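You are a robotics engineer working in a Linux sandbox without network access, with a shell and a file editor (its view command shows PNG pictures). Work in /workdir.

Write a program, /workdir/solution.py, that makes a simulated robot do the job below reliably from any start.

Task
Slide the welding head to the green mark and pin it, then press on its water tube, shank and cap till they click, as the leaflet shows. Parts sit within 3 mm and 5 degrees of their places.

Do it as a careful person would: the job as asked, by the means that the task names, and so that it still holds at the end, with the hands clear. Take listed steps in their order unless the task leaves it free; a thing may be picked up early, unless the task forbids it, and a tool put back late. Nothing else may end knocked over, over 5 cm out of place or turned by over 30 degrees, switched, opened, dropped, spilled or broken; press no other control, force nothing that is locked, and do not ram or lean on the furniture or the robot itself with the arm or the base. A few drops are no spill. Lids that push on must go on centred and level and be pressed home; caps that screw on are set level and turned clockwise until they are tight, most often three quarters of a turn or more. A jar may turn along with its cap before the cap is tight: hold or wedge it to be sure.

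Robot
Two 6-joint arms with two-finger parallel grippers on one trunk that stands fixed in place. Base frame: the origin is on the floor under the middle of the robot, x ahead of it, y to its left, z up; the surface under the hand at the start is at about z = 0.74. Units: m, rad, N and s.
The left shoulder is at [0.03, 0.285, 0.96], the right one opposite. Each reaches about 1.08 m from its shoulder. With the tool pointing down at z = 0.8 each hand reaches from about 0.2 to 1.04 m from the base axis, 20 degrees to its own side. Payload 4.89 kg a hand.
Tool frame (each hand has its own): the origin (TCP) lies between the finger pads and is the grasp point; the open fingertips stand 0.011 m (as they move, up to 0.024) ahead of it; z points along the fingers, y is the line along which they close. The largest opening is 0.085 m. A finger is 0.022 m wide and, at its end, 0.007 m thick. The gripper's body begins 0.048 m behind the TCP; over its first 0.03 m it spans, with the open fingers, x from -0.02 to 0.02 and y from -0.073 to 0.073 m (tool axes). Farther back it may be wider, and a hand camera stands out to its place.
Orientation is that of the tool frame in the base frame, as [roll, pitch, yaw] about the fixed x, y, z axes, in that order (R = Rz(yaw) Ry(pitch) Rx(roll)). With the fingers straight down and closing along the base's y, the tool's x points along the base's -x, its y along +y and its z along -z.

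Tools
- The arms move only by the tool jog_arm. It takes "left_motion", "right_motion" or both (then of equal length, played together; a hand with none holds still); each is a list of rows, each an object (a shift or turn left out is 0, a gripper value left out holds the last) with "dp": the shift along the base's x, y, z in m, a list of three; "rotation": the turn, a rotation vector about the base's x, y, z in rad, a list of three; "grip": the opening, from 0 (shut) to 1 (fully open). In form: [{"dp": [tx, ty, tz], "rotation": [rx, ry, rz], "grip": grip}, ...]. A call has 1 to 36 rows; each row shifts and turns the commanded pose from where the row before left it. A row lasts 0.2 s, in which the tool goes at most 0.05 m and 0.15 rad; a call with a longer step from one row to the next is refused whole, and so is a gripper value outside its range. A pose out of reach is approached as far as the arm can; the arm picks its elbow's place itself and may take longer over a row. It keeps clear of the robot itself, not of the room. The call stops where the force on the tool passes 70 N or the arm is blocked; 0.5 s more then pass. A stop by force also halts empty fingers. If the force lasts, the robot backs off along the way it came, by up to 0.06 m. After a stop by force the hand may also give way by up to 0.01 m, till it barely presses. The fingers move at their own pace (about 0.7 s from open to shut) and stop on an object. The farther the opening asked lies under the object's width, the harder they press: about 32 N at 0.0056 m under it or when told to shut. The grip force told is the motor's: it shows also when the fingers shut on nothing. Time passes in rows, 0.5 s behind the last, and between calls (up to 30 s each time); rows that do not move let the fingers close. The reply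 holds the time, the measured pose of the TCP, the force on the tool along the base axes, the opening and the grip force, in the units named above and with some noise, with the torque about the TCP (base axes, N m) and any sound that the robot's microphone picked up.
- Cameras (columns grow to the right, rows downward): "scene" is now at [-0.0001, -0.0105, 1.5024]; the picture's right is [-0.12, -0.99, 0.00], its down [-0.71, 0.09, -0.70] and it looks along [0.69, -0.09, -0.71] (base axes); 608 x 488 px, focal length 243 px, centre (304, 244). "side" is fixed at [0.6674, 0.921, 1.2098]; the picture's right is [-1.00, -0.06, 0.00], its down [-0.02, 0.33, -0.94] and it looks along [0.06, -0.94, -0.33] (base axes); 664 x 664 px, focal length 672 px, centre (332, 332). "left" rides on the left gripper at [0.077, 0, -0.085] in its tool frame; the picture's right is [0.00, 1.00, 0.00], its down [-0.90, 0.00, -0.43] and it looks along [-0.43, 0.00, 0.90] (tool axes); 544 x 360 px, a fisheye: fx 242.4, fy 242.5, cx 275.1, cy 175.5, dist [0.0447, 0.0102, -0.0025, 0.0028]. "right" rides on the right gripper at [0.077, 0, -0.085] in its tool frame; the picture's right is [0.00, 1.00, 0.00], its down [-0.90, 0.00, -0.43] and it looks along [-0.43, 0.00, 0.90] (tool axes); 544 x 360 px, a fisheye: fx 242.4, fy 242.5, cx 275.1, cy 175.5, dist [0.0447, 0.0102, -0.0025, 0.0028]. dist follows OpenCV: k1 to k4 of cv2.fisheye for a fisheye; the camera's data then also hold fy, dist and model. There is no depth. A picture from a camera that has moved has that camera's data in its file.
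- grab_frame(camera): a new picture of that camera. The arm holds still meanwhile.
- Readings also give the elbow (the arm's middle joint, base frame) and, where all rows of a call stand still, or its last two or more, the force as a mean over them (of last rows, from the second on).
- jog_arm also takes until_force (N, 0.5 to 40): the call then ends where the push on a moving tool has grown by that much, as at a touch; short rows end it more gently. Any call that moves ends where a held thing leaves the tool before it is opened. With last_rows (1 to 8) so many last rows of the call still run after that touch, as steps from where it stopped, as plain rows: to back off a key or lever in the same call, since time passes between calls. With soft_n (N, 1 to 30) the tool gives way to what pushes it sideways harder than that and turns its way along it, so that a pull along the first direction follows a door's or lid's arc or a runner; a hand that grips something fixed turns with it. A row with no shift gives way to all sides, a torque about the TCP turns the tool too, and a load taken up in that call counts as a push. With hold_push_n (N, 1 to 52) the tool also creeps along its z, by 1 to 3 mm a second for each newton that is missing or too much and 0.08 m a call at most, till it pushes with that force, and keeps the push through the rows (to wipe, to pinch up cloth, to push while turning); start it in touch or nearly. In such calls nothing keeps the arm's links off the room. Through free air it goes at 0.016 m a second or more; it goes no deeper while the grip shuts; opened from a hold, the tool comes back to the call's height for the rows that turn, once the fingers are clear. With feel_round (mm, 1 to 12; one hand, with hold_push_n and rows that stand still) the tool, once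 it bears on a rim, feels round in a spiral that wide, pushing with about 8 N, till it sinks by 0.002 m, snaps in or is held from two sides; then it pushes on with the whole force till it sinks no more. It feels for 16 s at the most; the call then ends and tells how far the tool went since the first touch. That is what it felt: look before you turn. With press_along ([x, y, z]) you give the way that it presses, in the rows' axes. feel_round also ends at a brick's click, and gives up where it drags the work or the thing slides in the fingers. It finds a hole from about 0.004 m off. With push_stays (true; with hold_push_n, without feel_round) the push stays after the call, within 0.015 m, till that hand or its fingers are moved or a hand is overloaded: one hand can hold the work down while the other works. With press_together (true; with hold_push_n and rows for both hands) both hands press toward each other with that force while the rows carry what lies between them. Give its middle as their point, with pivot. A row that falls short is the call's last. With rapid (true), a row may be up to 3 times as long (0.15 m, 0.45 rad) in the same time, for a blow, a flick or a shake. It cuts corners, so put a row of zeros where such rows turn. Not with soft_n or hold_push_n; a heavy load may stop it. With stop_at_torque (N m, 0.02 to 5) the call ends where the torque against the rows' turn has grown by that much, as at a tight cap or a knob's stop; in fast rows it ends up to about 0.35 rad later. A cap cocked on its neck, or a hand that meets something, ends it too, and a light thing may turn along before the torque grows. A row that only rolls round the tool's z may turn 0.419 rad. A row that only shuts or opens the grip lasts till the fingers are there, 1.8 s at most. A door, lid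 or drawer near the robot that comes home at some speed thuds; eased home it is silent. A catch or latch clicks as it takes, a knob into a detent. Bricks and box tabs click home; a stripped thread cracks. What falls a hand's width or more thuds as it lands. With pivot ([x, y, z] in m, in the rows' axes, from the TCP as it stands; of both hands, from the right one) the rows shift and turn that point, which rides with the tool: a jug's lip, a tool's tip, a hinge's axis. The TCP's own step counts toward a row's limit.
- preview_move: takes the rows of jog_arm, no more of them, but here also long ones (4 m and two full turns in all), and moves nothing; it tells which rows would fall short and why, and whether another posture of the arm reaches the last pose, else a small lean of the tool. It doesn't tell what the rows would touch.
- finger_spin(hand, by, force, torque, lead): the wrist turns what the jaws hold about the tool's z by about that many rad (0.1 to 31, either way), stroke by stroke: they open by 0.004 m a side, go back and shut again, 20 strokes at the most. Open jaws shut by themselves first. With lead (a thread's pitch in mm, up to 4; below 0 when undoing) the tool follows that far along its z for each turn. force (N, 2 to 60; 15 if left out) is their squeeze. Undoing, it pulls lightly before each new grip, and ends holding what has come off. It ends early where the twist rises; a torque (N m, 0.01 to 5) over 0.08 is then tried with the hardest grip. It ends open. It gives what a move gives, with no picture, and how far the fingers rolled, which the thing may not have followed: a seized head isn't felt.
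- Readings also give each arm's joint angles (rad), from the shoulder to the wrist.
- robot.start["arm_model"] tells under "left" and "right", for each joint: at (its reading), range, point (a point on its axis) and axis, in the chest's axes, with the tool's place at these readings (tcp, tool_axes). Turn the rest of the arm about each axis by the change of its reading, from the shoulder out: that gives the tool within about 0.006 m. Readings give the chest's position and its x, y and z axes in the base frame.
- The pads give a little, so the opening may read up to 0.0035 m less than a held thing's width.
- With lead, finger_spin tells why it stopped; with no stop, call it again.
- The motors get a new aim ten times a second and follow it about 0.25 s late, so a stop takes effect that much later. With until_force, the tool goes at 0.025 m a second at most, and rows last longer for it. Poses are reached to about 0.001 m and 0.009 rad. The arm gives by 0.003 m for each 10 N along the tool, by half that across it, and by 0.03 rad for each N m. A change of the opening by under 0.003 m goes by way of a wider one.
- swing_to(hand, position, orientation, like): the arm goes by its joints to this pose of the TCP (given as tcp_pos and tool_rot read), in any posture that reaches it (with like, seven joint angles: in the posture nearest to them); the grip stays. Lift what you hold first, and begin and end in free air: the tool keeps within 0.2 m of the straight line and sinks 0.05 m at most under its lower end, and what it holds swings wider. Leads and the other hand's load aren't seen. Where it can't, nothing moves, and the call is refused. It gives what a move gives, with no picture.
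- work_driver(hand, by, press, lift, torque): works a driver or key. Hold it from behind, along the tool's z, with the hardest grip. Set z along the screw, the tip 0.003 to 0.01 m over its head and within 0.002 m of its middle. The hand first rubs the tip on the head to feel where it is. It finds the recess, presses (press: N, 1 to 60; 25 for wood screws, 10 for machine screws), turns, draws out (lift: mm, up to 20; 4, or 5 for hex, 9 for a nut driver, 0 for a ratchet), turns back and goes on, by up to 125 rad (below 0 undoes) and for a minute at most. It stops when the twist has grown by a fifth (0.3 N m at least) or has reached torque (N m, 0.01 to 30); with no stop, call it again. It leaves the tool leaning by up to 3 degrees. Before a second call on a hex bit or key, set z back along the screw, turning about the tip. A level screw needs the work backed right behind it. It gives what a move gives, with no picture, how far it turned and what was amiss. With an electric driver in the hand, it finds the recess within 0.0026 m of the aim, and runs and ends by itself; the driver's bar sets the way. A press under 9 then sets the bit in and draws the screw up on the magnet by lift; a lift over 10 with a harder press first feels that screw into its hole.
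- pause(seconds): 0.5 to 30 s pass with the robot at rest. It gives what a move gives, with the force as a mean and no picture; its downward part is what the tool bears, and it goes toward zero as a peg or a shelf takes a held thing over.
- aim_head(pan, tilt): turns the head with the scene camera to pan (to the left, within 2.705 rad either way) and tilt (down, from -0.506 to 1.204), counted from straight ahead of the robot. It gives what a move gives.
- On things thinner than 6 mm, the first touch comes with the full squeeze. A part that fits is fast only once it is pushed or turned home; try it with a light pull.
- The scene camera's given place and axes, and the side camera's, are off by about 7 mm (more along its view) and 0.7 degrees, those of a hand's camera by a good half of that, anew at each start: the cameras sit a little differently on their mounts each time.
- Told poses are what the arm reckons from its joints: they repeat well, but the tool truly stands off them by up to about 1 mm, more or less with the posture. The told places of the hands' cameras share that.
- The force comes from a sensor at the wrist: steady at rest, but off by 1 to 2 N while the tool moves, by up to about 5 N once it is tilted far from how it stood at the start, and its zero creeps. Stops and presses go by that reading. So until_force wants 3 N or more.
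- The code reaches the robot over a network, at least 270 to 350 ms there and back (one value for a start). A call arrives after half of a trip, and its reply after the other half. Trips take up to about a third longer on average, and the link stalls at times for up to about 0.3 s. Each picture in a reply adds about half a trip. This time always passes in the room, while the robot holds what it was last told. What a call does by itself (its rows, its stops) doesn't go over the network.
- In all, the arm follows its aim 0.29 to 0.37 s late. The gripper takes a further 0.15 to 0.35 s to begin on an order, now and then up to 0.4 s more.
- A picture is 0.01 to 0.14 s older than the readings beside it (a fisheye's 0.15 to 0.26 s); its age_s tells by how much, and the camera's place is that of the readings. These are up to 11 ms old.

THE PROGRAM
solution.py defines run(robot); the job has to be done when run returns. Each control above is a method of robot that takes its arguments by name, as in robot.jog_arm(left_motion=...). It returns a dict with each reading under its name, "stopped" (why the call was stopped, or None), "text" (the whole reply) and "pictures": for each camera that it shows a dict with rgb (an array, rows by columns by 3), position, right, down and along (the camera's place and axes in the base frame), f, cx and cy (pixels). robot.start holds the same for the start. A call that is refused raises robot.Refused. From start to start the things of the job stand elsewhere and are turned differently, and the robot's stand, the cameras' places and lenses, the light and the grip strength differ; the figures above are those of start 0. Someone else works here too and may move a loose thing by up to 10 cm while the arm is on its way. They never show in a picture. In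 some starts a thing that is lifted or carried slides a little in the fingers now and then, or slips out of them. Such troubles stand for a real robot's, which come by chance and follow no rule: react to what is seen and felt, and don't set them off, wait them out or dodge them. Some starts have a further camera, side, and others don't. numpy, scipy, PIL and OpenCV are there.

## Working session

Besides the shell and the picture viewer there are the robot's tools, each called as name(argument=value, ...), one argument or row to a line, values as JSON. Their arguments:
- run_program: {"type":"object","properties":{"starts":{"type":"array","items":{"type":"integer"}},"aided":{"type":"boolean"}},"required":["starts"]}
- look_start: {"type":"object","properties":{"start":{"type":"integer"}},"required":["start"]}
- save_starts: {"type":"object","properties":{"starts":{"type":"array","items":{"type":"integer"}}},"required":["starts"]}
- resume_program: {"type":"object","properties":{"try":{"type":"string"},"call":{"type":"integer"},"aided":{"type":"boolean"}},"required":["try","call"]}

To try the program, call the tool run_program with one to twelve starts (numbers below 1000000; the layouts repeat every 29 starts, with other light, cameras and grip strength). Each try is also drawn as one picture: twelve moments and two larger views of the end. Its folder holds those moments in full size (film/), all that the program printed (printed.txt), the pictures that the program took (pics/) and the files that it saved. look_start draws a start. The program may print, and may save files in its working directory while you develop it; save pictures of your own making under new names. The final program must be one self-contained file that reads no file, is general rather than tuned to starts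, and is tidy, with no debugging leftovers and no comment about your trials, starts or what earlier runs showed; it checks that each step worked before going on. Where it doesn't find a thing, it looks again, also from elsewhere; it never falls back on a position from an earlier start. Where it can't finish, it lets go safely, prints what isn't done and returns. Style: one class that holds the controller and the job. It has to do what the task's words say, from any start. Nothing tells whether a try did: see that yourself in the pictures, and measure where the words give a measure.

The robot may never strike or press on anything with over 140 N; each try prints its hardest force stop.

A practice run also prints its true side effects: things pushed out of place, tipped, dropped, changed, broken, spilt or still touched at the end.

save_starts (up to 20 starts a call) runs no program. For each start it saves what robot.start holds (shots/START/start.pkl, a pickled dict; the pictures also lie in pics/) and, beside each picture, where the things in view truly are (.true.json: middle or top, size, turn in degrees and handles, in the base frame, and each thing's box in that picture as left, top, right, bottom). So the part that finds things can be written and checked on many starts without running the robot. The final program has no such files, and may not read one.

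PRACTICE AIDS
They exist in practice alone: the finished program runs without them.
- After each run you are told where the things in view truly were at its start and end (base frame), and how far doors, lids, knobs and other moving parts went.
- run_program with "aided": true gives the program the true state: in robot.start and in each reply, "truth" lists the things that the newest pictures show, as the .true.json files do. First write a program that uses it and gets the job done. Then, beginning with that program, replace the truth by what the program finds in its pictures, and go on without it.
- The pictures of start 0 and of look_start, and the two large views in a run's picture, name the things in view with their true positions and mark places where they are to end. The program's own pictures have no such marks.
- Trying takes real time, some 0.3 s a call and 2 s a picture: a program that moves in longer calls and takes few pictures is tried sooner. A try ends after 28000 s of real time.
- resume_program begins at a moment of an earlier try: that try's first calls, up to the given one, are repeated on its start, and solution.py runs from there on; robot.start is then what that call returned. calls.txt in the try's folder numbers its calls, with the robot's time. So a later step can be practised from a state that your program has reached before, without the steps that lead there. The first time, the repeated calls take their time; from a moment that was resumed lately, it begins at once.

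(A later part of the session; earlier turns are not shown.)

```bash
cd /workdir; sed -n 480,930p dev/job.py
```

```text
                cv2.circle(view.free, tuple(int(v) for v in pixel), int(radius + 2), 0, -1)
        return view

    @staticmethod
    def aim(view, mount):
        eye, axes = view.told
        view.eye, view.axes = eye + mount[:3] @ axes, Rotation.from_rotvec(mount[3:]).as_matrix() @ axes

    @staticmethod
    def project(view, points):
        local = (points - view.eye) @ view.axes.T
        if view.dist is None:
            scale = 1 / np.maximum(local[..., 2], 1e-3)
        else:
            radius = np.hypot(local[..., 0], local[..., 1]) + 1e-9
            angle = np.minimum(np.arctan2(radius, local[..., 2]), 1.6)
            scale = angle * np.polyval([*view.dist[::-1], 1], angle ** 2) / radius
        return local[..., :2] * scale[..., None] * view.focal + view.centre

    @classmethod
    def rays(cls, view, pixels):
        flat = (np.asarray(pixels, float) - view.centre) / view.focal
        if view.dist is not None:
            angle = radius = np.linalg.norm(flat, axis=-1, keepdims=True) + 1e-9
            for _ in range(6):
                angle = radius / np.polyval([*view.dist[::-1], 1], angle ** 2)
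            flat = flat / radius * np.tan(np.minimum(angle, 1.5))
        return cls.unit(np.concatenate([flat, np.ones_like(flat[..., :1])], axis=-1) @ view.axes)

    def on_level(self, view, pixel, height):
        """Where the ray through a pixel meets a level plane, or None."""
        ray = self.rays(view, pixel)
        return view.eye + ray * (height - view.eye[2]) / ray[2] if ray[2] < -0.05 else None

    @staticmethod
    def sample(image, pixels):
        """Values between the pixels; 0 outside the picture."""
        flat = pixels.reshape(-1, 2).astype(np.float32)
        padded = np.vstack([flat, np.zeros((-len(flat) % 1024 or 1024, 2), np.float32)]).reshape(-1, 1024, 2)
        values = cv2.remap(image, padded, None, cv2.INTER_LINEAR, borderMode=cv2.BORDER_CONSTANT)
        return values.reshape(-1, *image.shape[2:])[:len(flat)].reshape(pixels.shape[:-1] + image.shape[2:])

    @staticmethod
    def blobs(mask, least):
        """Centres of the mask's patches, the largest first."""
        _, _, stats, centres = cv2.connectedComponentsWithStats(mask.astype(np.uint8))
        areas = stats[1:, cv2.CC_STAT_AREA]
        return [centres[1 + index] for index in np.argsort(-areas) if areas[index] >= least]

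    def edges(self, view, pixels, normals, window, inside=None):
        """The strongest edge across each pixel along its normal: (shift in pixels, strength)."""
        steps = np.arange(-window - 0.5, window + 0.51, 0.5)
        line = pixels[:, None] + normals[:, None] * steps[:, None]
        across = normals[:, None]
        change = self.sample(view.rgb, line + 0.75 * across) - self.sample(view.rgb, line - 0.75 * across)
        if inside is None:
            slope = vote = np.maximum(change.sum(axis=2), 0) / np.sqrt(3)
        else:
            slope = np.linalg.norm(change, axis=2)
            vote = slope * (0.2 + inside(line - 1.5 * across)) * (1.2 - inside(line + 1.5 * across))
        vote = vote * np.exp(-0.5 * (steps / (window + 1)) ** 2)
        rows = np.arange(len(pixels))
        best = vote[:, 1:-1].argmax(axis=1) + 1
        for _ in range(2):
            best = np.clip(best + np.argmax([slope[rows, best + k] for k in (-1, 0, 1)], axis=0) - 1, 1, len(steps) - 2)
        before, peak, after = (slope[rows, best + k] for k in (-1, 0, 1))
        shift = steps[best] + 0.25 * (after - before) / np.maximum(2 * peak - before - after, 1e-3)
        return shift, np.where(peak >= np.maximum(before, after), peak, 0)

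    # ---------------------------------------------------------------- slide, holder and leaflet

    def match(self, views, groups, frames):
        """How well coloured points (points in mm, colour) fit the views when set at each frame."""
        cos, sin = np.cos(frames[:, 3:]), np.sin(frames[:, 3:])
        scores = []
        for points, colour in groups:
            x, y, z = points.T * MM
            world = frames[:, None, :3] + np.stack([cos * x - sin * y, sin * x + cos * y, 0 * cos + z], axis=2)
            hits = seen = 0
            for view in views:
                pixels = self.project(view, world)
                hits = hits + self.sample(view.maps[colour] * view.free, pixels).sum(axis=1)
                seen = seen + self.sample(view.free, pixels).sum(axis=1)
            scores.append(hits / np.maximum(seen, 0.7 * len(points)))
        return np.mean(scores, axis=0)

    def best_frame(self, views, groups, guess, shift, turn, steps):
        """Searches on ever finer grids round a guess; returns (score, frame)."""
        shift_steps, turn_steps = steps
        for _ in range(5):
            along = np.linspace(-shift, shift, 2 * shift_steps + 1)
            frames = guess + self.grid(along, along, [0], np.linspace(-turn, turn, 2 * turn_steps + 1))
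            scores = np.concatenate([self.match(views, groups, frames[first:first + 3000])
                                     for first in range(0, len(frames), 3000)])
            guess = frames[scores > scores.max() - 1e-4].mean(axis=0) if shift < 0.02 else frames[scores.argmax()]
            shift, turn, shift_steps, turn_steps = 1.2 * shift / shift_steps, 1.2 * turn / turn_steps, 3, 3
        return scores.max(), guess

    def slide_groups(self, offset):
        ride = np.array([0, offset / MM, 0])
        ring = np.array([(16 * np.cos(a), 16 * np.sin(a), 81) for a in np.arange(8) * np.pi / 4])
        return [(np.vstack([self.grid([-33], range(-30, 31, 15), [39]), self.grid(range(-5, 36, 10), [-53, -40], [39])])
                 + ride, "blue"),
                (np.vstack([ring, self.grid([-6, 6], [30, 42, 54], [76])]) + ride, "warm"),
                (self.grid([48], [-9, 9], range(90, 150, 14)), "warm"),
                (np.vstack([self.grid([-62], range(-100, 250, 30), [8]), self.grid(range(-45, 46, 15), [-123], [8])]),
                 "pale"),
                (np.vstack([self.grid([-76], range(-120, 261, 38), [0]), self.grid(range(-60, 61, 20), [-141], [0])]),
                 "bench"),
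                (np.vstack([self.grid([-6, 6], [119, 131], [142]), self.grid([-28, 28], [102, 150], [108])]) + ride,
                 "dark")]

    def spot_slide(self, view):
        """Finds the slide by its colours in one view; returns (score, frame, carriage offset)."""
        best = (0, None, None)
        for pixel in self.blobs(view.maps["blue"] * view.free > 0.6, 25)[:8]:
            point = self.on_level(view, pixel, self.BENCH_Z + 0.04)
            if point is not None and 0.25 < point[0] < 1.25 and abs(point[1]) < 0.65:
                guess = np.array([point[0], point[1] - 0.04, self.BENCH_Z, 0])
                score, frame = self.best_frame([view], self.slide_groups(self.offset), guess, 0.09, 40 * DEG, (9, 5))
                best = max(best, (score, frame, self.offset), key=lambda found: found[0])
        if best[1] is not None:
            for offset in np.arange(-0.03, 0.081, 0.01):
                score, frame = self.best_frame([view], self.slide_groups(offset), best[1], 0.03, 4 * DEG, (5, 2))
                best = max(best, (score - 0.01, frame, offset), key=lambda found: found[0])
        return best

    def screw_points(self, slide, offset):
        return self.place(slide, self.SCREWS[:, :3] + np.outer(self.SCREWS[:, 4], [0, offset / MM, 0]))

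    def spot_screws(self, view, window):
        """Notes in the view the pixel of each dark screw head that shows within the window of its expected place."""
        circle = np.array([(np.cos(a), np.sin(a), 0) for a in np.arange(20) * np.pi / 10])
        shifts = self.grid(*[np.arange(-window, window + 0.1, 0.5)] * 2)
        grey, solids = view.rgb.mean(axis=2), self.obstacles()
        view.screws = {}
        for index, (centre, radius) in enumerate(zip(self.screw_points(self.slide, self.offset), self.SCREWS[:, 3])):
            pixel = self.project(view, centre)
            rim = self.project(view, centre + circle * radius * MM) - pixel
            if np.linalg.norm(rim, axis=1).min() < 1.6 or not self.in_sight(view.eye, centre, solids):
                continue
            inner, outer = (self.sample(grey, pixel + shifts[:, None] + rim * size) for size in (0.65, 1.45))
            scores = outer.mean(axis=1) - inner.mean(axis=1) - outer.std(axis=1) - inner.std(axis=1)
            found = pixel + shifts[scores.argmax()]
            if scores.max() < 20 or self.sample(view.free, found + 1.5 * rim).min() < 0.9:
                continue
            tangent = np.roll(rim, -1, axis=0) - np.roll(rim, 1, axis=0)
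            normals = self.unit(tangent[:, ::-1] * [1, -1])
            normals *= np.sign((normals * rim).sum())
            shift, strength = self.edges(view, found + rim, normals, 1.5)
            good = strength > 15
            if good.sum() >= 16:
                system = np.column_stack([normals, np.ones(len(rim))])[good]
                change = np.linalg.lstsq(system, shift[good], rcond=None)[0]
                if np.std(system @ change - shift[good]) < 0.35 and abs(change[2]) < 0.9:
                    view.screws[index] = found + change[:2]

    def fit_slide(self, views, calibrate):
        """Fits the slide and its carriage to the noted screws, and with calibrate the camera's seat on the hand too."""
        start = np.r_[np.zeros(6) if calibrate else self.mount, self.slide, self.offset]
        if calibrate:
            start[8] = self.BENCH_Z
            spread = np.r_[[4 * MM] * 3, [0.4 * DEG] * 3, 0.05, 0.05, 0.6 * MM, 5 * DEG, 0.02]
        else:
            spread = np.r_[[1e-6] * 6, 1.5 * MM, 1.5 * MM, 0.4 * MM, 0.05 * DEG, 0.02]

        def misses(change):
            values = start + change * spread
            points, errors = self.screw_points(values[6:10], values[10]), []
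            for view in views:
                self.aim(view, values[:6])
                errors += [self.project(view, points[index]) - pixel for index, pixel in view.screws.items()]
            return np.ravel(errors)

        def cost(change):
            errors = misses(change) / 0.3
            return np.r_[errors / (1 + (errors / 2) ** 2) ** 0.25, change]

        change = least_squares(cost, np.zeros(len(start)), x_scale="jac").x
        values, errors = start + change * spread, misses(change)
        self.mount, self.slide, self.offset = values[:6], values[6:10], values[10]
        return np.median(np.abs(errors)) if len(errors) else np.inf

    def spot_mark(self, views):
        """Where the green mark lies along the slide, or None."""
        patch = self.grid(np.arange(-8, 8.1, 0.5), np.arange(-40, 40.1, 0.5), [0])
        found = []
        for view in views:
            pixels = self.project(view, self.place(self.slide, patch + self.MARK))
            weights = self.sample(view.maps["mark"] * view.free, pixels)
            if weights.sum() > 120:
                found.append(weights @ patch[:, 1] / weights.sum() * MM)
        return np.median(found) if found else None

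    def spot_holder(self, views, guess, shift):
        length, width, height = self.HOLDER
        top = np.vstack([self.grid(np.linspace(4 - length, length - 4, 9), [4 - width, width - 4], [height]),
                         self.grid([4 - length, length - 4], [-10, 10], [height])])
        around = np.vstack([self.grid(np.linspace(-length, length, 7), [-width - 4, width + 4], [0, height]),
                            self.grid([-length - 4, length + 4], [-20, 0, 20], [0, height])])
        beyond = around[1::2] * [1.15, 1.43, 0.4]
        groups = [(top, "grey"), (top, "grey"), (around, "bench"), (beyond, "bench")]
        return self.best_frame(views, groups, np.r_[guess[:2], self.bench, 0], shift, 80 * DEG, (int(shift / 0.012), 4))

    def spot_leaflet(self, views):
        half = self.LEAFLET_WIDTH / 2
        rise = np.array([np.sin(self.LEAFLET_LEAN), 0, np.cos(self.LEAFLET_LEAN)])

        def face(across, up):
            return np.array([rise * h + [0, y, 0] for y in across for h in up])

        across = np.linspace(10 - half, half - 10, 12)
        groups = [(face(across, [7]), "pale"), (face([7 - half, half - 7], range(10, 130, 20)), "pale"),
                  (face(across[1:-1], [50, 110]), "pale"), (face(across, [-12]), "bench"),
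                  (face([-half - 14, half + 14], range(0, 100, 20)), "bench")]
        guess = np.r_[self.place(self.slide, [220, 200, 0]), self.slide[3]]
        return self.best_frame(views, groups, guess, 0.18, 30 * DEG, (12, 6))

    # ---------------------------------------------------------------- parts in pictures

    def limb(self, name, foot, axis, eye, spacing=2.0):
        """The part's outline as seen from the eye: points, outward normals and their colours."""
        outline = self.PARTS[name].outline
        height, radius = np.array([row[:2] for row in outline], float).T * MM
        level = (eye - foot) @ axis
        toward = eye - foot - level * axis
        distance = np.linalg.norm(toward) + 1e-9
        basis = np.array([toward / distance, np.cross(axis, toward / distance), axis])
        local_eye = np.array([distance, 0, level])
        outward, upward = self.unit(np.column_stack([np.diff(height), -np.diff(radius)])).T
        points, normals, colours = [], [], []
        for k in range(len(outline) - 1):
            cos = (outward[k] * radius[k] - upward[k] * (level - height[k])) / (outward[k] * distance + 1e-12)
            if abs(cos) < 1:
                count = max(1, int((height[k + 1] - height[k]) / (spacing * MM)))
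                for share, sin in product((np.arange(count) + 0.5) / count, np.sqrt(1 - cos ** 2) * np.array([-1, 1])):
                    r, h = (values[k] + share * (values[k + 1] - values[k]) for values in (radius, height))
                    points.append((r * cos, r * sin, h))
                    normals.append((outward[k] * cos, outward[k] * sin, upward[k]))
                    colours.append(outline[k][2])
            if k > 0 and outward[k - 1] * upward[k] > upward[k - 1] * outward[k]:
                count = max(8, int(2 * np.pi * radius[k] / (spacing * MM)))
                angles = (np.arange(count) + 0.5) * 2 * np.pi / count
                radial = np.column_stack([np.cos(angles), np.sin(angles), 0 * angles])
                ring = radial * radius[k] + UP * height[k]
                faces = [radial * outward[j] + UP * upward[j] for j in (k - 1, k)]
                lower, upper = ((face * (local_eye - ring)).sum(axis=1) for face in faces)
                rim = lower * upper < 0
                points += list(ring[rim])
                normals += list(self.unit(faces[0] * np.abs(upper)[:, None] + faces[1] * np.abs(lower)[:, None])[rim])
                colours += [outline[k][2]] * rim.sum()
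        points, normals = np.array(points), np.array(normals)
        beside = points + 0.8 * MM * normals
        ray = beside[:, None] + self.unit(local_eye - beside)[:, None] * np.arange(-0.08, 0.08, 0.002)[:, None]
        solid = np.interp(ray[..., 2], height[1:-1], radius[1:-1], left=-1, right=-1)
        bare = ~(np.hypot(ray[..., 0], ray[..., 1]) < solid).any(axis=1)
        return foot + points[bare] @ basis, normals[bare] @ basis, np.array(colours)[bare]

    def colour_at(self, view, colours, pixels):
        values = np.zeros(pixels.shape[:-1], np.float32)
        for colour in set(colours):
            values[colours == colour] = self.sample(view.maps[colour], pixels[colours == colour])
        return values

    def open_to_view(self, view, name):
        """How far each pixel sees, up to 1 m; 0 on the gripper and on the slide's own warm colours."""
        rows, columns = view.free.shape
        rays = self.rays(view, np.dstack(np.meshgrid(np.arange(0.5, columns, 2), np.arange(0.5, rows, 2))))
        sight = np.ones(rays.shape[:2])
        for centre, axes, half, _ in self.blocks():
            origin, along = (view.eye - centre) @ axes, rays @ axes + 1e-12
            near, far = ((side * np.sign(along) * half - origin) / along for side in (-1, 1))
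            near, far = near.max(axis=2), far.min(axis=2)
            sight = np.where((0 < near) & (near < far), np.minimum(sight, near + 0.002), sight)
        mask = view.free * cv2.resize(sight.astype(np.float32), (columns, rows), interpolation=cv2.INTER_NEAREST)
        corners = self.grid([-1, 0, 1], [-1, 0, 1], np.linspace(-1, 1, 5))
        warm = self.slide_solids(["post", "socket", "arm", "housing"] + ["hoses"] * (name == "pin"))
        warm += [solid for solid in self.fitted_solids() if solid[0][2] > self.seat("pin")[2] + 0.025]
        for centre, axes, half, is_round in warm:
            local = corners.copy()
            if is_round:
                local[:, :2] = 1.08 * self.unit(local[:, :2])
            self.blank(mask, view, centre + (local * (half + (0.5 if is_round else 1.5) * MM)) @ axes.T)
        return mask

    def blank(self, mask, view, points):
        cv2.fillConvexPoly(mask, cv2.convexHull(np.round(self.project(view, points)).astype(np.int32)), 0)

    def likeness(self, name, foot, axis, views, masks, shifts=np.zeros((1, 3))):
        """For each shift of the pose, how well the part's outline parts its colour from the rest, from 0 to 1."""
        hits, seen, most = 0, 0, 0
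        for view, mask in zip(views, masks):
            if np.abs(self.project(view, foot) - view.centre).max() > 330:
                continue
            points, normals, colours = self.limb(name, foot, axis, view.eye, 3.0)
            shown = points[:, 2] > self.hidden_up_to(name, foot, axis)
            points, normals, colours = points[shown, None] + shifts, normals[shown, None], colours[shown]
            gap = min(1.8 * np.linalg.norm(foot - view.eye) / view.focal[0], 2.5 * MM)
            inner, outer = (self.project(view, points + side * gap * normals) for side in (-1, 1.3))
            sight = np.minimum(self.sample(mask, inner), self.sample(mask, outer))
            worth = np.where(colours == "steel", 0.4, 1)
            weight = (sight > np.linalg.norm(points - view.eye, axis=2)) * worth[:, None]
            contrast = self.colour_at(view, colours, inner) - self.colour_at(view, colours, outer)
            whole = worth.sum() + 1e-6
            hits, seen = hits + (weight * contrast).sum(axis=0) / whole, seen + weight.sum(axis=0) / whole
            most = np.maximum(most, weight.sum(axis=0) / whole)
        return np.zeros(len(shifts)) + hits / np.maximum(seen, 1e-6) * np.minimum(most / 0.75, 1)

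    def in_holder(self, foot, axis):
        if self.holder is None or abs(axis[2]) < 0.6:
            return False
        local = (foot - self.holder[:3]) @ self.turn(self.holder[3]) / MM
        return abs(local[0]) < self.HOLDER[0] and abs(local[1]) < 16 and local[2] < self.HOLDER[2] - 5

    def on_seat(self, name, foot, axis):
        shift = foot - self.seat(name)
        play = 0.012 if name == "tube" else 0.005
        return axis[2] > 0.7 and np.linalg.norm(shift[:2]) < play and abs(shift[2]) < 0.02

    def hidden_up_to(self, name, foot, axis):
        """The height up to which a part is sunk in its seat or in the holder."""
        if self.on_seat(name, foot, axis):
            return self.seat(name)[2] + self.PARTS[name].sunk * MM
        return self.bench + (self.HOLDER[2] + 4) * MM if self.in_holder(foot, axis) else -np.inf

    def support(self, point):
        """The height of whatever a part would rest on at this point."""
        tops = [centre[2] + half[2] for centre, axes, half, is_round in self.fixed_solids() if axes[2, 2] > 0.99
                and self.distances(np.r_[point[:2], centre[2]][None], [(centre, axes, half, is_round)])[0] < 0]
        return max([self.bench] + tops)

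    def rest_height(self, name, tilt):
        """How high the part's middle is over the surface that it rests on."""
        part = self.PARTS[name]
        return max(radius * (0.9 if colour == "hex" else 1) * np.sin(tilt) - (height - part.middle) * np.cos(tilt)
                   for height, radius, colour in part.outline) * MM

    def resting_poses(self, name, view, pixel):
        """Ways the part could stand or lie with its coloured middle on the ray through the pixel."""
        part = self.PARTS[name]
        length, middle = part.outline[-1][0] * MM, part.middle * MM
        stances = [(self.direction(heading * DEG, tilt * DEG), self.rest_height(name, tilt * DEG))
                   for tilt in part.rests for heading in range(0, 360, 15 if 0 < tilt < 180 else 360)]
        poses, supports = [], {}
        for level in self.bench + np.array([0, 8, 22, 25, 39.5]) * MM:
            for axis, height in stances:
                point = self.on_level(view, pixel, level + height)
                if point is not None:
                    if (level, height) not in supports:
                        supports[level, height] = [self.support(point + shift) for shift in
                                                   self.grid([-0.006, 0.006], [-0.006, 0.006], [0])]
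                    if np.abs(np.array(supports[level, height]) - level).min() < 0.002:
                        poses.append((point - middle * axis, axis))
        floor = self.bench + self.HOLDER_FLOOR * MM
        point = self.on_level(view, pixel, floor + max(middle, (length + 0.019) / 2))
        if point is not None and self.in_holder(np.r_[point[:2], floor], UP):
            poses.append((np.r_[point[:2], floor], UP))
        return poses

    def masks_for(self, name, views):
        """Where in each view a loose part is to be looked for."""
        masks = [self.open_to_view(view, name) for view in views]
        if name == "cap" and "shank" in self.loose:
            for view, mask in zip(views, masks):
                points, normals, _ = self.limb("shank", *self.loose["shank"], view.eye)
                self.blank(mask, view, points + 1.5 * MM * normals)
        return masks

    def patches(self, name, view, mask, near):
        """Centres of the patches that have the part's colour and about its size."""
        part, solids, pixels = self.PARTS[name], self.fixed_solids(), []
        size = np.sqrt(part.width * min(part.outline[-1][0], 30)) * MM
        for pixel in self.blobs(view.maps[part.colour] * (mask > 0) > 0.4, 6)[:25]:
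            point = self.on_level(view, pixel, self.bench + 0.03)
            if point is None or not self.on_bench(point) or np.linalg.norm(point - view.eye) > 0.7:
                continue
            if near is not None and np.linalg.norm((point - near)[:2]) > 0.16:
                continue
            span = int(1.5 * size * view.focal[0] / np.linalg.norm(point - view.eye)) + 1
            column, row = np.round(pixel).astype(int)
            patch = view.maps[part.colour][max(row - span, 0):row + span + 1, max(column - span, 0):column + span + 1]
            over = self.on_level(view, pixel, point[2] + 0.02)
            if patch.sum() > 0.06 * span ** 2 and self.in_sight(view.eye, over, solids):
                pixels.append(pixel)
        return pixels

    def stem_shows(self, foot, axis, view, mask):
        """How plainly one view shows the pin this way round: edges along the stem, and a red top or a hidden base."""
        points, normals, colours = self.limb("pin", foot, axis, view.eye)
        pixels = self.project(view, points)
        across = self.unit(self.project(view, points + 0.5 * MM * normals) - pixels)
        _, strength = self.edges(view, pixels, across, 1.5, lambda line: 0.5)
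        stem = (colours == "steel") & (self.sample(mask, pixels) > np.linalg.norm(points - view.eye, axis=1))
        score = 0.7 * (strength[stem] > 20).sum() / max((colours == "steel").sum(), 20)
        facing = self.unit(view.eye - foot - 0.04 * axis) @ axis
        face = self.grid([-0.002, 0.002], [-0.002, 0.002], [0.052 if facing > 0 else 0.027])
        pixels = self.project(view, foot + face @ self.frame_along(axis).T)
        if abs(facing) > 0.35 and self.sample(mask, pixels).min() > np.linalg.norm(foot + 0.04 * axis - view.eye):
            score += facing * (self.sample(view.maps["red"], pixels).mean() - 0.5)
        return score

    def end_for_end(self, name, foot, axis, views, masks):
        """Tells whether the part is the pin and lies the other way round, which its head alone does not show."""
        if name != "pin":
            return False
        this_way, other_way = (sum(self.stem_shows(*pose, view, mask) for view, mask in zip(views, masks))
                               for pose in ((foot, axis), self.reverse(name, foot, axis)))
        return other_way > this_way + 0.15

    def judged(self, name, foot, axis, views, masks, give):
        """A guessed pose refined and scored, lower where it runs into the bench or a block: (score, foot, axis)."""
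        (foot, axis), share = self.refine_part(name, foot, axis, views, masks, give)
        if self.end_for_end(name, foot, axis, views, masks):
            (foot, axis), share = self.refine_part(name, *self.reverse(name, foot, axis), views, masks, give=4)
        score = self.likeness(name, foot, axis, views, masks)[0] + 0.4 * (share - 0.8) + 0.05 * (axis[2] > 0.98)
        if self.hidden_up_to(name, foot, axis) < self.bench:
            score -= 0.05 * max(self.overlap(name, foot, axis, self.blocks()) / MM - 3, 0)
        return score, foot, axis

    def spot_part(self, name, views, near=None):
        """Poses in which a loose part may stand or lie in these views, as (score, foot, axis), the best first."""
        masks = self.masks_for(name, views)
        reach = np.linspace(-1, 1, 7) * np.clip(self.PARTS[name].outline[-1][0] * 0.15, 4, 9) * MM
        shifts, guesses, found = self.grid(reach, reach, [0]), [], []
        for view, mask in zip(views, masks):
            for pixel in self.patches(name, view, mask, near):
                for foot, axis in self.resting_poses(name, view, pixel):
                    scores = self.likeness(name, foot, axis, [view], [mask], shifts)
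                    guesses.append((scores.max() + 0.1 * (axis[2] > 0.9), foot + shifts[scores.argmax()], axis))
        for _, foot, axis in sorted(guesses, key=lambda entry: -entry[0])[:10]:
            foot = foot + shifts[self.likeness(name, foot, axis, views, masks, shifts).argmax()]
            found.append(self.judged(name, foot, axis, views, masks, give=1))
        return sorted((entry for entry in found if entry[0] > 0.42), key=lambda entry: -entry[0])

    def lumps(self, name, views, masks, near):
        """The two largest lumps of space round a place that have the part's colour from several sides, as points."""
        steps, votes = np.arange(-0.09, 0.091, 0.002), 0
        cells = np.stack(np.meshgrid(near[0] + steps, near[1] + steps, self.bench + np.arange(0.002, 0.11, 0.002)), -1)
        for view, mask in zip(views, masks):
            pixels = self.project(view, cells)
            seen = self.sample(mask, pixels) > np.linalg.norm(cells - view.eye, axis=-1)
            votes = votes + seen * np.where(self.sample(view.maps[self.PARTS[name].colour], pixels) > 0.3, 1, -1)
        weights = np.maximum(votes - 1, 0) ** 2
        labels, count = ndimage.label(ndimage.binary_dilation(weights))
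        sums = ndimage.sum(weights, labels, range(1, count + 1))
        return [np.repeat(cells[labels == index + 1], weights[labels == index + 1], axis=0)
                for index in np.argsort(-sums)[:2] if sums[index] > 25]

    def spot_propped(self, name, views, near):
        """Like spot_part, from two views or more, for a part that leans on something at any height and slope."""
        part, masks, found = self.PARTS[name], self.masks_for(name, views), []
```

```bash
cd /workdir; sed -n 930,1390p dev/job.py
```

```text
        part, masks, found = self.PARTS[name], self.masks_for(name, views), []
        local = self.grid([-2.5, 0, 2.5], [-2.5, 0, 2.5], np.linspace(-0.24, 0.24, 9) * part.outline[-1][0]) * MM
        lumps = self.lumps(name, views, masks, near)
        points = np.vstack(lumps or [near])
        points = points[::len(points) // 300 + 1]

        def unexplained(foot, axis):
            return 0.6 * np.mean(self.distances(points, self.part_solids(name, foot, axis)) > 0.005)

        for lump in lumps + [points] * (len(lumps) > 1):
            guesses = []
            for heading, tilt in self.grid(range(0, 360, 12), range(6, 91 if name == "tube" else 175, 12)) * DEG:
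                axis = self.direction(heading, tilt)
                foot, shifts = lump.mean(axis=0) - part.middle * MM * axis, local @ self.frame_along(axis).T
                scores = self.likeness(name, foot, axis, views, masks, shifts)
                foot = foot + shifts[scores.argmax()]
                guesses.append((scores.max() - unexplained(foot, axis), foot, axis))
            best = sorted(guesses, key=lambda entry: -entry[0])[:4]
            found += [self.judged(name, foot, axis, views, masks, give=4) for _, foot, axis in best]
        return [(score - 0.05 - unexplained(foot, axis), foot, axis) for score, foot, axis in found if score > 0.5]

    def on_bench(self, point):
        x, y, _ = (point - self.slide[:3]) @ self.turn(self.slide[3])
        return abs(x) < 0.55 and abs(y) < 0.75 and point[0] > 0.2

    def fit_outline(self, name, pose_of, count, views, masks, windows):
        """Fits a pose, a function of count numbers of unit spread, to the part's edges; returns (pose, share found)."""
        values, share = np.zeros(count + 1), 0.0
        for window in windows:
            foot, axis = pose_of(values)
            marks, total = [], 1e-6
            for view, mask in zip(views, masks):
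                points, normals, colours = self.limb(name, foot, axis, view.eye)
                pixels = self.project(view, points)
                across = self.unit(self.project(view, points + 0.5 * MM * normals) - pixels)
                shift, strength = self.edges(view, pixels, across, window,
                                             lambda line: self.colour_at(view, colours, line))
                usable = (colours != "hex") & (self.sample(mask, pixels) > np.linalg.norm(points - view.eye, axis=1))
                usable &= points[:, 2] > self.hidden_up_to(name, foot, axis)
                good = usable & (strength > np.where(colours == "steel", 28, 14))
                total += (usable & (good | (colours != "steel"))).sum()
                weight = np.minimum(strength / 40, 1) * np.where(colours == "steel", 0.5, 1)
                marks.append((view, (points - foot)[good], (pixels + shift[:, None] * across)[good], across[good],
                              weight[good]))

            def misses(trial):
                new_foot, new_axis = pose_of(trial)
                turn = Rotation.from_rotvec(np.cross(axis, new_axis)).as_matrix()
                return np.concatenate([((self.project(view, new_foot + local @ turn.T) - edge) * across).sum(axis=1)
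                                       for view, local, edge, across, _ in marks]) + 0.25 * trial[-1]

            def cost(trial):
                errors = misses(trial) / (0.3 * window)
                return np.r_[errors / (1 + errors ** 2) ** 0.35 * weights * 0.3 * window / 0.6, trial]

            weights = np.concatenate([mark[-1] for mark in marks])
            if len(weights) < 8:
                return pose_of(values), 0.0
            values = least_squares(cost, values, max_nfev=12).x
            share = np.exp(-0.5 * misses(values) ** 2).sum() / total
        return pose_of(values), share

    def refine_part(self, name, foot, axis, views, masks, give):
        """Fits a resting part; give is how uncertain its height and slope are: (pose, share of its edges found)."""
        if abs(axis[2]) > 0.98:
            lean = (2.5 * give if self.in_holder(foot, axis) else 0.1) * DEG
            pivot, rise, turns = 0.0, 0.3 * MM, np.array([[1.0, 0, 0], [0, 1, 0]]) * lean
        else:
            slope = self.unit(np.cross(UP, axis)) * 3 * give * DEG
            pivot, rise, turns = self.PARTS[name].middle * MM, give * MM, np.array([UP * 10 * DEG, slope])

        def pose_of(values):
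            new_axis = Rotation.from_rotvec(values[3:5] @ turns).apply(axis)
            return foot + pivot * (axis - new_axis) + values[:3] * [5 * MM, 5 * MM, rise], new_axis

        return self.fit_outline(name, pose_of, 5, views, masks, (4, 2.5, 1.5))

    def agreement(self, name, foot, axis, views, masks):
        """The likeness that the part reaches in two views at least, or in the only one."""
        scores = sorted(self.likeness(name, foot, axis, [view], [mask])[0] for view, mask in zip(views, masks))
        return scores[-2:][0]

    def fit_in_hand(self, view, slid, spread):
        """Fits the held part from a guess of how far it slid; spread is (along, across, tilt): (foot, axis, share)."""
        (name, foot, axis), (tcp, axes) = self.held, view.tool
        length = self.PARTS[name].outline[-1][0] * MM
        pivot = foot + axis * np.clip(([0, 0, 0.012] - foot) @ axis, 0, 0.6 * length if name == "cap" else length)
        along, across, tilt = np.multiply(spread, [MM, MM, DEG])

        def pose_of(values):
            turn = Rotation.from_rotvec([values[4] * 0.4 * DEG, values[3] * tilt, 0])
            shift = (values[0] * along - slid * MM) * axis + values[1] * across * np.cross(axis, [0, 1, 0])
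            new_foot = pivot + turn.apply(foot + shift - pivot) + [0, values[2] * 0.6 * MM, 0]
            return tcp + axes @ new_foot, axes @ turn.apply(axis)

        windows = (3, 1.5) if along < MM else (6, 3, 1.5)
        (new_foot, new_axis), share = self.fit_outline(name, pose_of, 5, [view], [view.free], windows)
        return (new_foot - tcp) @ axes, self.unit(new_axis @ axes * [1, 0, 1]), share

    # ---------------------------------------------------------------- looking round

    def find_slide(self):
        """Finds the slide from afar, then measures it and the right camera's seat on the hand from close by."""
        pictures = self.robot.start["pictures"]
        views = [self.view(pictures[camera], camera) for camera in ("scene", "left", "right") if camera in pictures]
        self.park_left()
        score, frame, offset = max((self.spot_slide(view) for view in views), key=lambda found: found[0])
        for pan in (0.0, -0.5, 0.5):
            if score < 0.7:
                self.call("aim_head", pan=pan, tilt=0.8)
                views.append(self.take("scene"))
                score, frame, offset = max((score, frame, offset), self.spot_slide(views[-1]), key=lambda f: f[0])
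        self.require(score > 0.5, "the welding head was not found")
        self.slide, self.offset = frame, offset
        self.update_leaflet(views)
        views, error = [], np.inf
        for heading, lean, distance in ((0, 0, 0.32), (70, 5, 0.25), (-45, 10, 0.25), (20, 25, 0.22), (100, 10, 0.27),
                                        (-20, 0, 0.27), (45, 15, 0.27)):
            view = self.look_at(self.on_head([-10, 0, 83]), self.slide[3] + heading * DEG, lean * DEG, distance)
            if view is None:
                continue
            if not views:
                score, frame, offset = self.spot_slide(view)
                if score > 0.55 and np.linalg.norm((frame - self.slide)[:2]) < 0.1:
                    self.slide, self.offset = frame, offset
            views.append(view)
            error = self.calibrate(views)
            self.update_leaflet(views)
            if sum(len(view.screws) > 1 for view in views) >= 4 and error < 0.4:
                return views
        self.require(error < 0.6 and sum(len(view.screws) for view in views) > 8, "the slide could not be measured")
        return views

    def calibrate(self, views):
        for window in (14, 6, 2.5):
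            self.guess_offset(views)
            for view in views:
                self.spot_screws(view, window)
            error = self.fit_slide(views, calibrate=True)
        return error

    def guess_offset(self, views):
        if not any(index > 3 for view in views for index in view.screws):
            offsets = np.arange(-0.04, 0.09, 0.002)
            scores = [self.match(views, self.slide_groups(offset), self.slide[None])[0] for offset in offsets]
            self.offset = offsets[np.argmax(scores)]

    def measure_slide(self, view):
        """Measures the slide and its carriage anew in one view; tells whether both showed."""
        before = self.slide, self.offset
        for window in (6, 2.5):
            self.spot_screws(view, window)
            self.slide, self.offset = before
            error = self.fit_slide([view], calibrate=False)
        if error < 0.5 and len(view.screws) > 2 and min(view.screws) < 4 <= max(view.screws):
            return True
        self.slide, self.offset = before
        return False

    def update_leaflet(self, views):
        score, frame = self.spot_leaflet(views)
        if score > 0.6:
            self.leaflet = frame

    def update_holder(self, views, place):
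        """Finds the holder near a place, or forgets one that is no longer there."""
        if self.holder is not None and np.linalg.norm((self.holder[:3] - place)[:2]) < 0.15:
            place = self.holder[:3]
        elif self.holder is not None:
            return
        score, frame = self.spot_holder(views, place, 0.13)
        if score > 0.7:
            self.holder = frame

    def search_places(self):
        """Places that together show the whole bench, those beside the slide's free end first."""
        return self.place(self.slide, [(-110, -220, 0), (130, -220, 0), (-170, -20, 0), (190, -60, 0), (0, -420, 0),
                                       (270, -330, 0), (-230, -400, 0), (-170, 230, 0), (0, 420, 0), (120, 180, 0)])

    def overview(self, place, lean=5):
        return self.look_at(place, self.bearing(place), lean * DEG, 0.38 if lean > 0 else 0.3)

    def survey(self, views):
        """Notes where the holder and the parts seem to be."""
        places = self.search_places()[:2]
        wide = [view for view in map(self.overview, places) if view is not None]
        score, frame = self.spot_holder(wide + views[:1], places.mean(axis=0), 0.3)
        if score > 0.7:
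            self.holder = frame
        for name in self.PARTS:
            found = self.spot_part(name, wide + views[:2])
            if found:
                self.loose[name] = found[0][1:]

    def best_pose(self, name, views, place, propped):
        """The likeliest pose of a loose part round a place, as (score from 0 to 2, foot, axis), or None."""
        masks, found, least = self.masks_for(name, views), [], 0.33 if name in self.elusive else 0.5
        for spot in (self.spot_part, self.spot_propped)[:1 + propped]:
            if all(entry[0] < self.PLAIN for entry in found):
                for score, foot, axis in spot(name, views, place):
                    agreement = self.agreement(name, foot, axis, views, masks)
                    found += [(score + agreement, foot, axis)] if agreement > least else []
        return max(found, key=lambda entry: entry[0], default=None)

    def inspect(self, name, place):
        """Notes all that stands round a place, from more sides unless the part plainly stands there."""
        views, best = [], None
        for sides in (((-35, 12), (35, 12)), ((0, -25), (80, -10), (-80, -10))):
            more = [self.look_at(place, self.bearing(place) + turn * DEG, lean * DEG, 0.23) for turn, lean in sides]
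            propped = bool(views)
            views += [view for view in more if view is not None]
            if views:
                self.update_holder(views, place)
                best = self.best_pose(name, views, place, propped)
            if best and best[0] > self.PLAIN and best[2][2] > 0.98:
                break
        self.loose.pop(name, None)
        for other in self.missing() if views else ():
            found = best if other == name else self.best_pose(other, views, place, False)
            if found:
                _, foot, axis = found
                backward = other == "tube" and axis[2] < 0.7 and axis[:2] @ self.tube_points[:2] < 0
                self.loose[other] = self.reverse(other, foot, axis) if backward else (foot, axis)
        return name in self.loose

    def reverse(self, name, foot, axis):
        return foot + 2 * axis * self.PARTS[name].middle * MM, -axis

    def middle(self, name, foot, axis):
        return foot + axis * self.PARTS[name].middle * MM

    def confirm(self, name, place):
        """Inspects a place, and again where the part shows well away from it."""
        for _ in range(3):
            if not self.inspect(name, place):
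                return False
            place, before = self.middle(name, *self.loose[name]), place
            if np.linalg.norm(place - before) < 0.06:
                break
        return True

    def locate(self, name):
        """Finds a loose part: where it was last seen, else anywhere on the bench."""
        if name in self.loose and (self.on_seat(name, *self.loose[name])
                                   or self.confirm(name, self.middle(name, *self.loose[name]))):
            return True
        tried = []
        for (lean, least), place in product(((5, 0.6), (-25, 0.45)), self.search_places()):
            view = self.overview(place, lean)
            for score, foot, axis in self.spot_part(name, [view]) if view is not None else []:
                point = self.middle(name, foot, axis)
                if score > least and all(np.linalg.norm(point - other) > 0.05 for other in tried):
                    tried.append(point)
                    if self.confirm(name, point):
                        return True
        return False

    # ---------------------------------------------------------------- sliding the head

    def park_left(self):
        pose = self.pose("left")
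        height = max(pose[2], self.bench + 0.36)
        self.move(self.raised(pose, height - pose[2]), np.array([0.42, 0.5, height, 0, 0]), hand="left", step=0.045)

    def watch_carriage(self):
        """Measures the carriage from the side of the slide that the left hand leaves free."""
        self.keep_off = [(self.place(self.slide, [0, 150, 500]), np.eye(3), np.array([0.13, 0.13, 0.33]), True)]
        target, seen = self.on_head([0, 10, 83]), False
        for heading, lean in ((40, 10), (20, 20), (65, 5), (90, 10)):
            view = self.look_at(target, self.slide[3] + heading * DEG, lean * DEG, 0.3)
            seen = view is not None and self.measure_slide(view)
            if view is not None and not seen:
                expected, view.screws = self.offset, {}
                self.guess_offset([view])
                seen = self.measure_slide(view)
                self.offset = self.offset if seen else expected
            if seen:
                break
        self.keep_off = []
        self.require(seen, "the welding head could not be seen")

    def at_mark(self, tolerance):
        return self.mark is not None and abs(self.offset - self.mark) < tolerance

    def slide_head(self):
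        """Takes the head by its knob to the mark."""
        self.watch_carriage()
        for _ in range(4):
            if self.at_mark(0.001):
                break
            knob = np.r_[self.on_head([0, 125, 144]), self.slide[3], 0]
            self.move(self.raised(knob, 0.12), self.raised(knob, 0.035), hand="left", opening=0.05)
            if not self.move(knob, hand="left", step=0.004, until_force=8):
                self.set_opening(0, "left")
                for lag in (0.0006, 0, 0) if 0.018 < self.opening("left") < 0.03 else ():
                    way = self.mark - self.offset + lag * np.sign(self.mark - self.offset)
                    start = self.pose("left")
                    self.move(start + np.r_[way * self.turn(self.slide[3])[:, 1], 0, 0], hand="left", step=0.004,
                              until_force=20)
                    self.offset += (self.pose("left") - start)[:3] @ self.turn(self.slide[3])[:, 1]
                    if not self.measure_slide(self.take()) or self.at_mark(0.0005):
                        break
                self.set_opening(0.05, "left")
            self.move(self.raised(self.pose("left"), 0.14), hand="left")
            if not self.measure_slide(self.take()):
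                self.watch_carriage()
        self.park_left()
        self.require(self.at_mark(0.002), "the welding head would not go to the mark")

    # ---------------------------------------------------------------- planning a grip

    def seat(self, name):
        return self.on_head(self.PARTS[name].seat)

    def held_part(self):
        tcp, axes = self.tool("right")
        return tcp + axes @ self.held[1], axes @ self.held[2]

    @staticmethod
    def upright_lean(axis):
        """The hand's lean at which a part held with this axis (tool frame) stands upright."""
        return np.arctan2(-axis[0], -axis[2])

    def holding(self, foot_in_tool, foot, heading, lean):
        """The hand's pose that brings a held part's foot to a point."""
        return np.r_[foot - self.attitude(heading, lean) @ foot_in_tool, heading, lean]

    def fitting_grip(self, name, foot, axis, heading, lean, height):
        """The grip with the fingertips across the part at this height."""
        width, axes = self.PARTS[name].width * MM, self.attitude(heading, lean)
        crossing, along = foot + axis * height * MM, axis @ axes
        edge = np.clip(0.015 * np.tan(self.upright_lean(along)), -0.008, 0.008)
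        if lean < -DEG:
            floor = min(self.support(crossing), foot[2]) + 0.0007
            edge = min(edge, (crossing[2] - floor) / np.sin(-lean) - 0.011)
        tcp = crossing - axes @ [edge, 0, self.tip_reach(width)]
        return SimpleNamespace(pose=np.r_[tcp, heading, lean], width=width, span=width, height=height, direct=True)

    def lifting_grip(self, name, foot, axis, heading, lean, height, aside, depth):
        """The grip on a point of the part's axis, across it, askew or from end to end; None if it is too shallow."""
        part, axes = self.PARTS[name], self.attitude(heading, lean)
        skew = abs(axis @ axes[:, 1])
        width = (part.outline[-1][0] if skew > 0.9 else part.width) * MM
        span = width if skew > 0.9 else (width + 0.022 * skew) / np.sqrt(1 - skew ** 2)
        point = foot + axis * height * MM
        room = point[2] - min(self.support(point), point[2] - part.width / 2 * MM) - 0.0005
        depth = min(depth, (room + aside * np.sin(lean) - 0.011 * abs(np.sin(lean))) / np.cos(lean))
        tcp = point - axes @ [aside, 0, self.tip_reach(width) - depth]
        wider = [(foot + axis * level * MM - tcp) @ axes
                 for level, radius, _ in part.outline if radius > width / MM / 1.9]
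        if depth < 0.001 or any(abs(x) < 0.014 and z < self.tip_reach(width) + 0.005 for x, _, z in wider):
            return None
        return SimpleNamespace(pose=np.r_[tcp, heading, lean], width=width, span=span, height=height, direct=False)

    def in_hand(self, name, grip, tcp, axes):
        """How a loose part will lie between the pads of a hand at this place once they have squared it up."""
        foot, axis = self.loose[name]
        along = axis @ axes
        along = self.unit(along * ([0, 1, 0] if abs(along[1]) > 0.9 else [1, 0, 1]))
        return (foot + axis * grip.height * MM - tcp) @ axes * [1, 0, 1] - along * grip.height * MM, along

    def room_over(self, pose, opening, solids):
        """The least gap on the way straight down to a pose, with the leeway that feeling the way allows."""
        if self.arm_spheres(pose) is None:
            return -np.inf
        poses = [self.within_reach(self.raised(pose, height)) for height in (0, 0.025, 0.06)]
        return self.clearance(poses, self.hand_spheres(opening), solids) + self.leeway

    @staticmethod
    def cheapest(options, extra_cost):
        """Of options (cost, ...), the one whose cost and extra cost are least: (sum, option), or None."""
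        best = (np.inf, None)
        for option in sorted(options, key=lambda entry: entry[0]):
            if option[0] >= best[0]:
                break
            best = min(best, (option[0] + extra_cost(*option[1:]), option), key=lambda entry: entry[0])
        return best if best[1] is not None else None

    @staticmethod
    def tightness(gap, enough):
        return np.inf if gap < 0.0007 else 0.01 / min(gap, enough) - 0.01 / enough

    def plan_fitting(self, name, foot_in_tool, lean):
        """The best heading for fitting a part held so: (cost, heading), or None."""
        solids = self.slide_solids() + [solid for solid in self.obstacles(but=name)[len(self.SOLIDS):]
                                        if name == "pin" or np.linalg.norm((solid[0] - self.seat(name))[:2]) > 0.01]
        opening, best = (self.PARTS[name].width + 10) * MM, 45 if name == "pin" else 0

        def extra_cost(heading):
            pose = self.holding(foot_in_tool, self.seat(name), heading, lean)
            return self.tightness(self.room_over(pose, opening, solids), 0.006)

        plan = self.cheapest([(abs(turn - best) / 60, self.slide[3] + turn * DEG) for turn in range(-40, 111, 5)],
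                             extra_cost)
        return plan and (plan[0], plan[1][1])

    def fitting_grips(self, name, foot, axis):
        """Grips that the part could be fitted from, as (cost, maker, its further arguments)."""
        ahead, tilt = self.bearing(foot), np.arccos(np.clip(axis[2], -1, 1))
        azimuth = np.arctan2(axis[1], axis[0])
        if np.sin(tilt) < 0.1:
            stances = [(turn * DEG, np.pi * (axis[2] < 0)) for turn in range(-140, 141, 10)]
        else:
            stances = [(self.wrap(azimuth - ahead), tilt), (self.wrap(azimuth + np.pi - ahead), -tilt)]
        return [(abs(turn) / 2 + abs(lean - (50 if tilt > 1 else 20)) / 20 + 0.4 * rank,
                 self.fitting_grip, (ahead + turn, lean * DEG - slope, height))
                for (turn, slope), lean in product(stances, range(0, 71, 10)) if abs(lean * DEG - slope) < 65 * DEG
                for rank, height in enumerate(self.PARTS[name].grips)]

    def lifting_grips(self, name, foot, axis):
        """Grips that only serve to lay the part down anew, as (cost, maker, its further arguments)."""
        part, ahead, azimuth = self.PARTS[name], self.bearing(foot), np.arctan2(axis[1], axis[0])
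        length, options = part.outline[-1][0], []
        for turn in (-90, -45, -20, 0, 20, 45, 90, 135, 160, 180, 200, 225):
            heading = ahead + self.wrap(azimuth + turn * DEG - ahead)
            skew = abs(axis @ self.turn(heading)[:, 1])
            if skew > 0.75 and (skew < 0.98 or length > 75):
                continue
            heights = [length / 2] if skew > 0.75 else part.lifts
            leans = (-45, 45) if axis[2] < -0.9 else range(-60, 46, 15)
            cost = 3 + abs(heading - ahead) / 2 + (8 if name == "cap" and skew < 0.75 else 3) * skew
            options += [(cost + abs(lean) / 30 + 0.4 * rank + abs(aside) / 15 + (10 - depth) / 4,
                         self.lifting_grip, (heading, lean * DEG, height, aside * MM, depth * MM))
                        for lean, aside, depth in product(leans, (-9.5, 0, 9.5), (10, 3))
                        for rank, height in enumerate(heights)]
        return options

    def distrust(self, pose):
        """The cost of a pose like those that have not led on before."""
        return sum(2 for tried in self.tried_poses if (np.abs(tried - pose) < [0.008] * 3 + [0.25] * 2).all())

    def plan_grip(self, name, choices):
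        """The best of these grips on a loose part, or None."""
        solids, fittings = self.obstacles(but=name), {}
        sunk = self.overlap(name, *self.loose[name], solids)

        def extra_cost(maker, arguments, gap):
            grip = maker(name, *self.loose[name], *arguments)
            if grip is None or grip.span + 2 * gap > self.FULL_OPENING:
                return np.inf
            cost = self.distrust(grip.pose)
            tcp, axes = grip.pose[:3], self.attitude(*grip.pose[3:])
            foot, axis = self.in_hand(name, grip, tcp, axes)
            if not grip.direct:
                cost += 2 * max(self.overlap(name, tcp + axes @ foot, axes @ axis, solids) - sunk, 0) / MM
                if grip.span > grip.width + 0.01 and self.room_over(grip.pose, grip.width + 0.01, solids) < 0:
                    return np.inf
            else:
                key = round(self.upright_lean(axis) / DEG / 5), grip.height
                if key not in fittings:
                    fittings[key] = self.plan_fitting(name, foot, self.upright_lean(axis))
                if fittings[key] is None:
                    return np.inf
                cost += fittings[key][0]
            return cost + self.tightness(self.room_over(grip.pose, grip.span + 2 * gap, solids), 0.01)

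        plan = self.cheapest([(cost + more, maker, arguments, gap) for cost, maker, arguments in choices
                              for gap, more in ((0.01, 0), (0.006, 0.5), (0.0035, 1.5))], extra_cost)
        if plan is None:
            return None
        _, maker, arguments, gap = plan[1]
```

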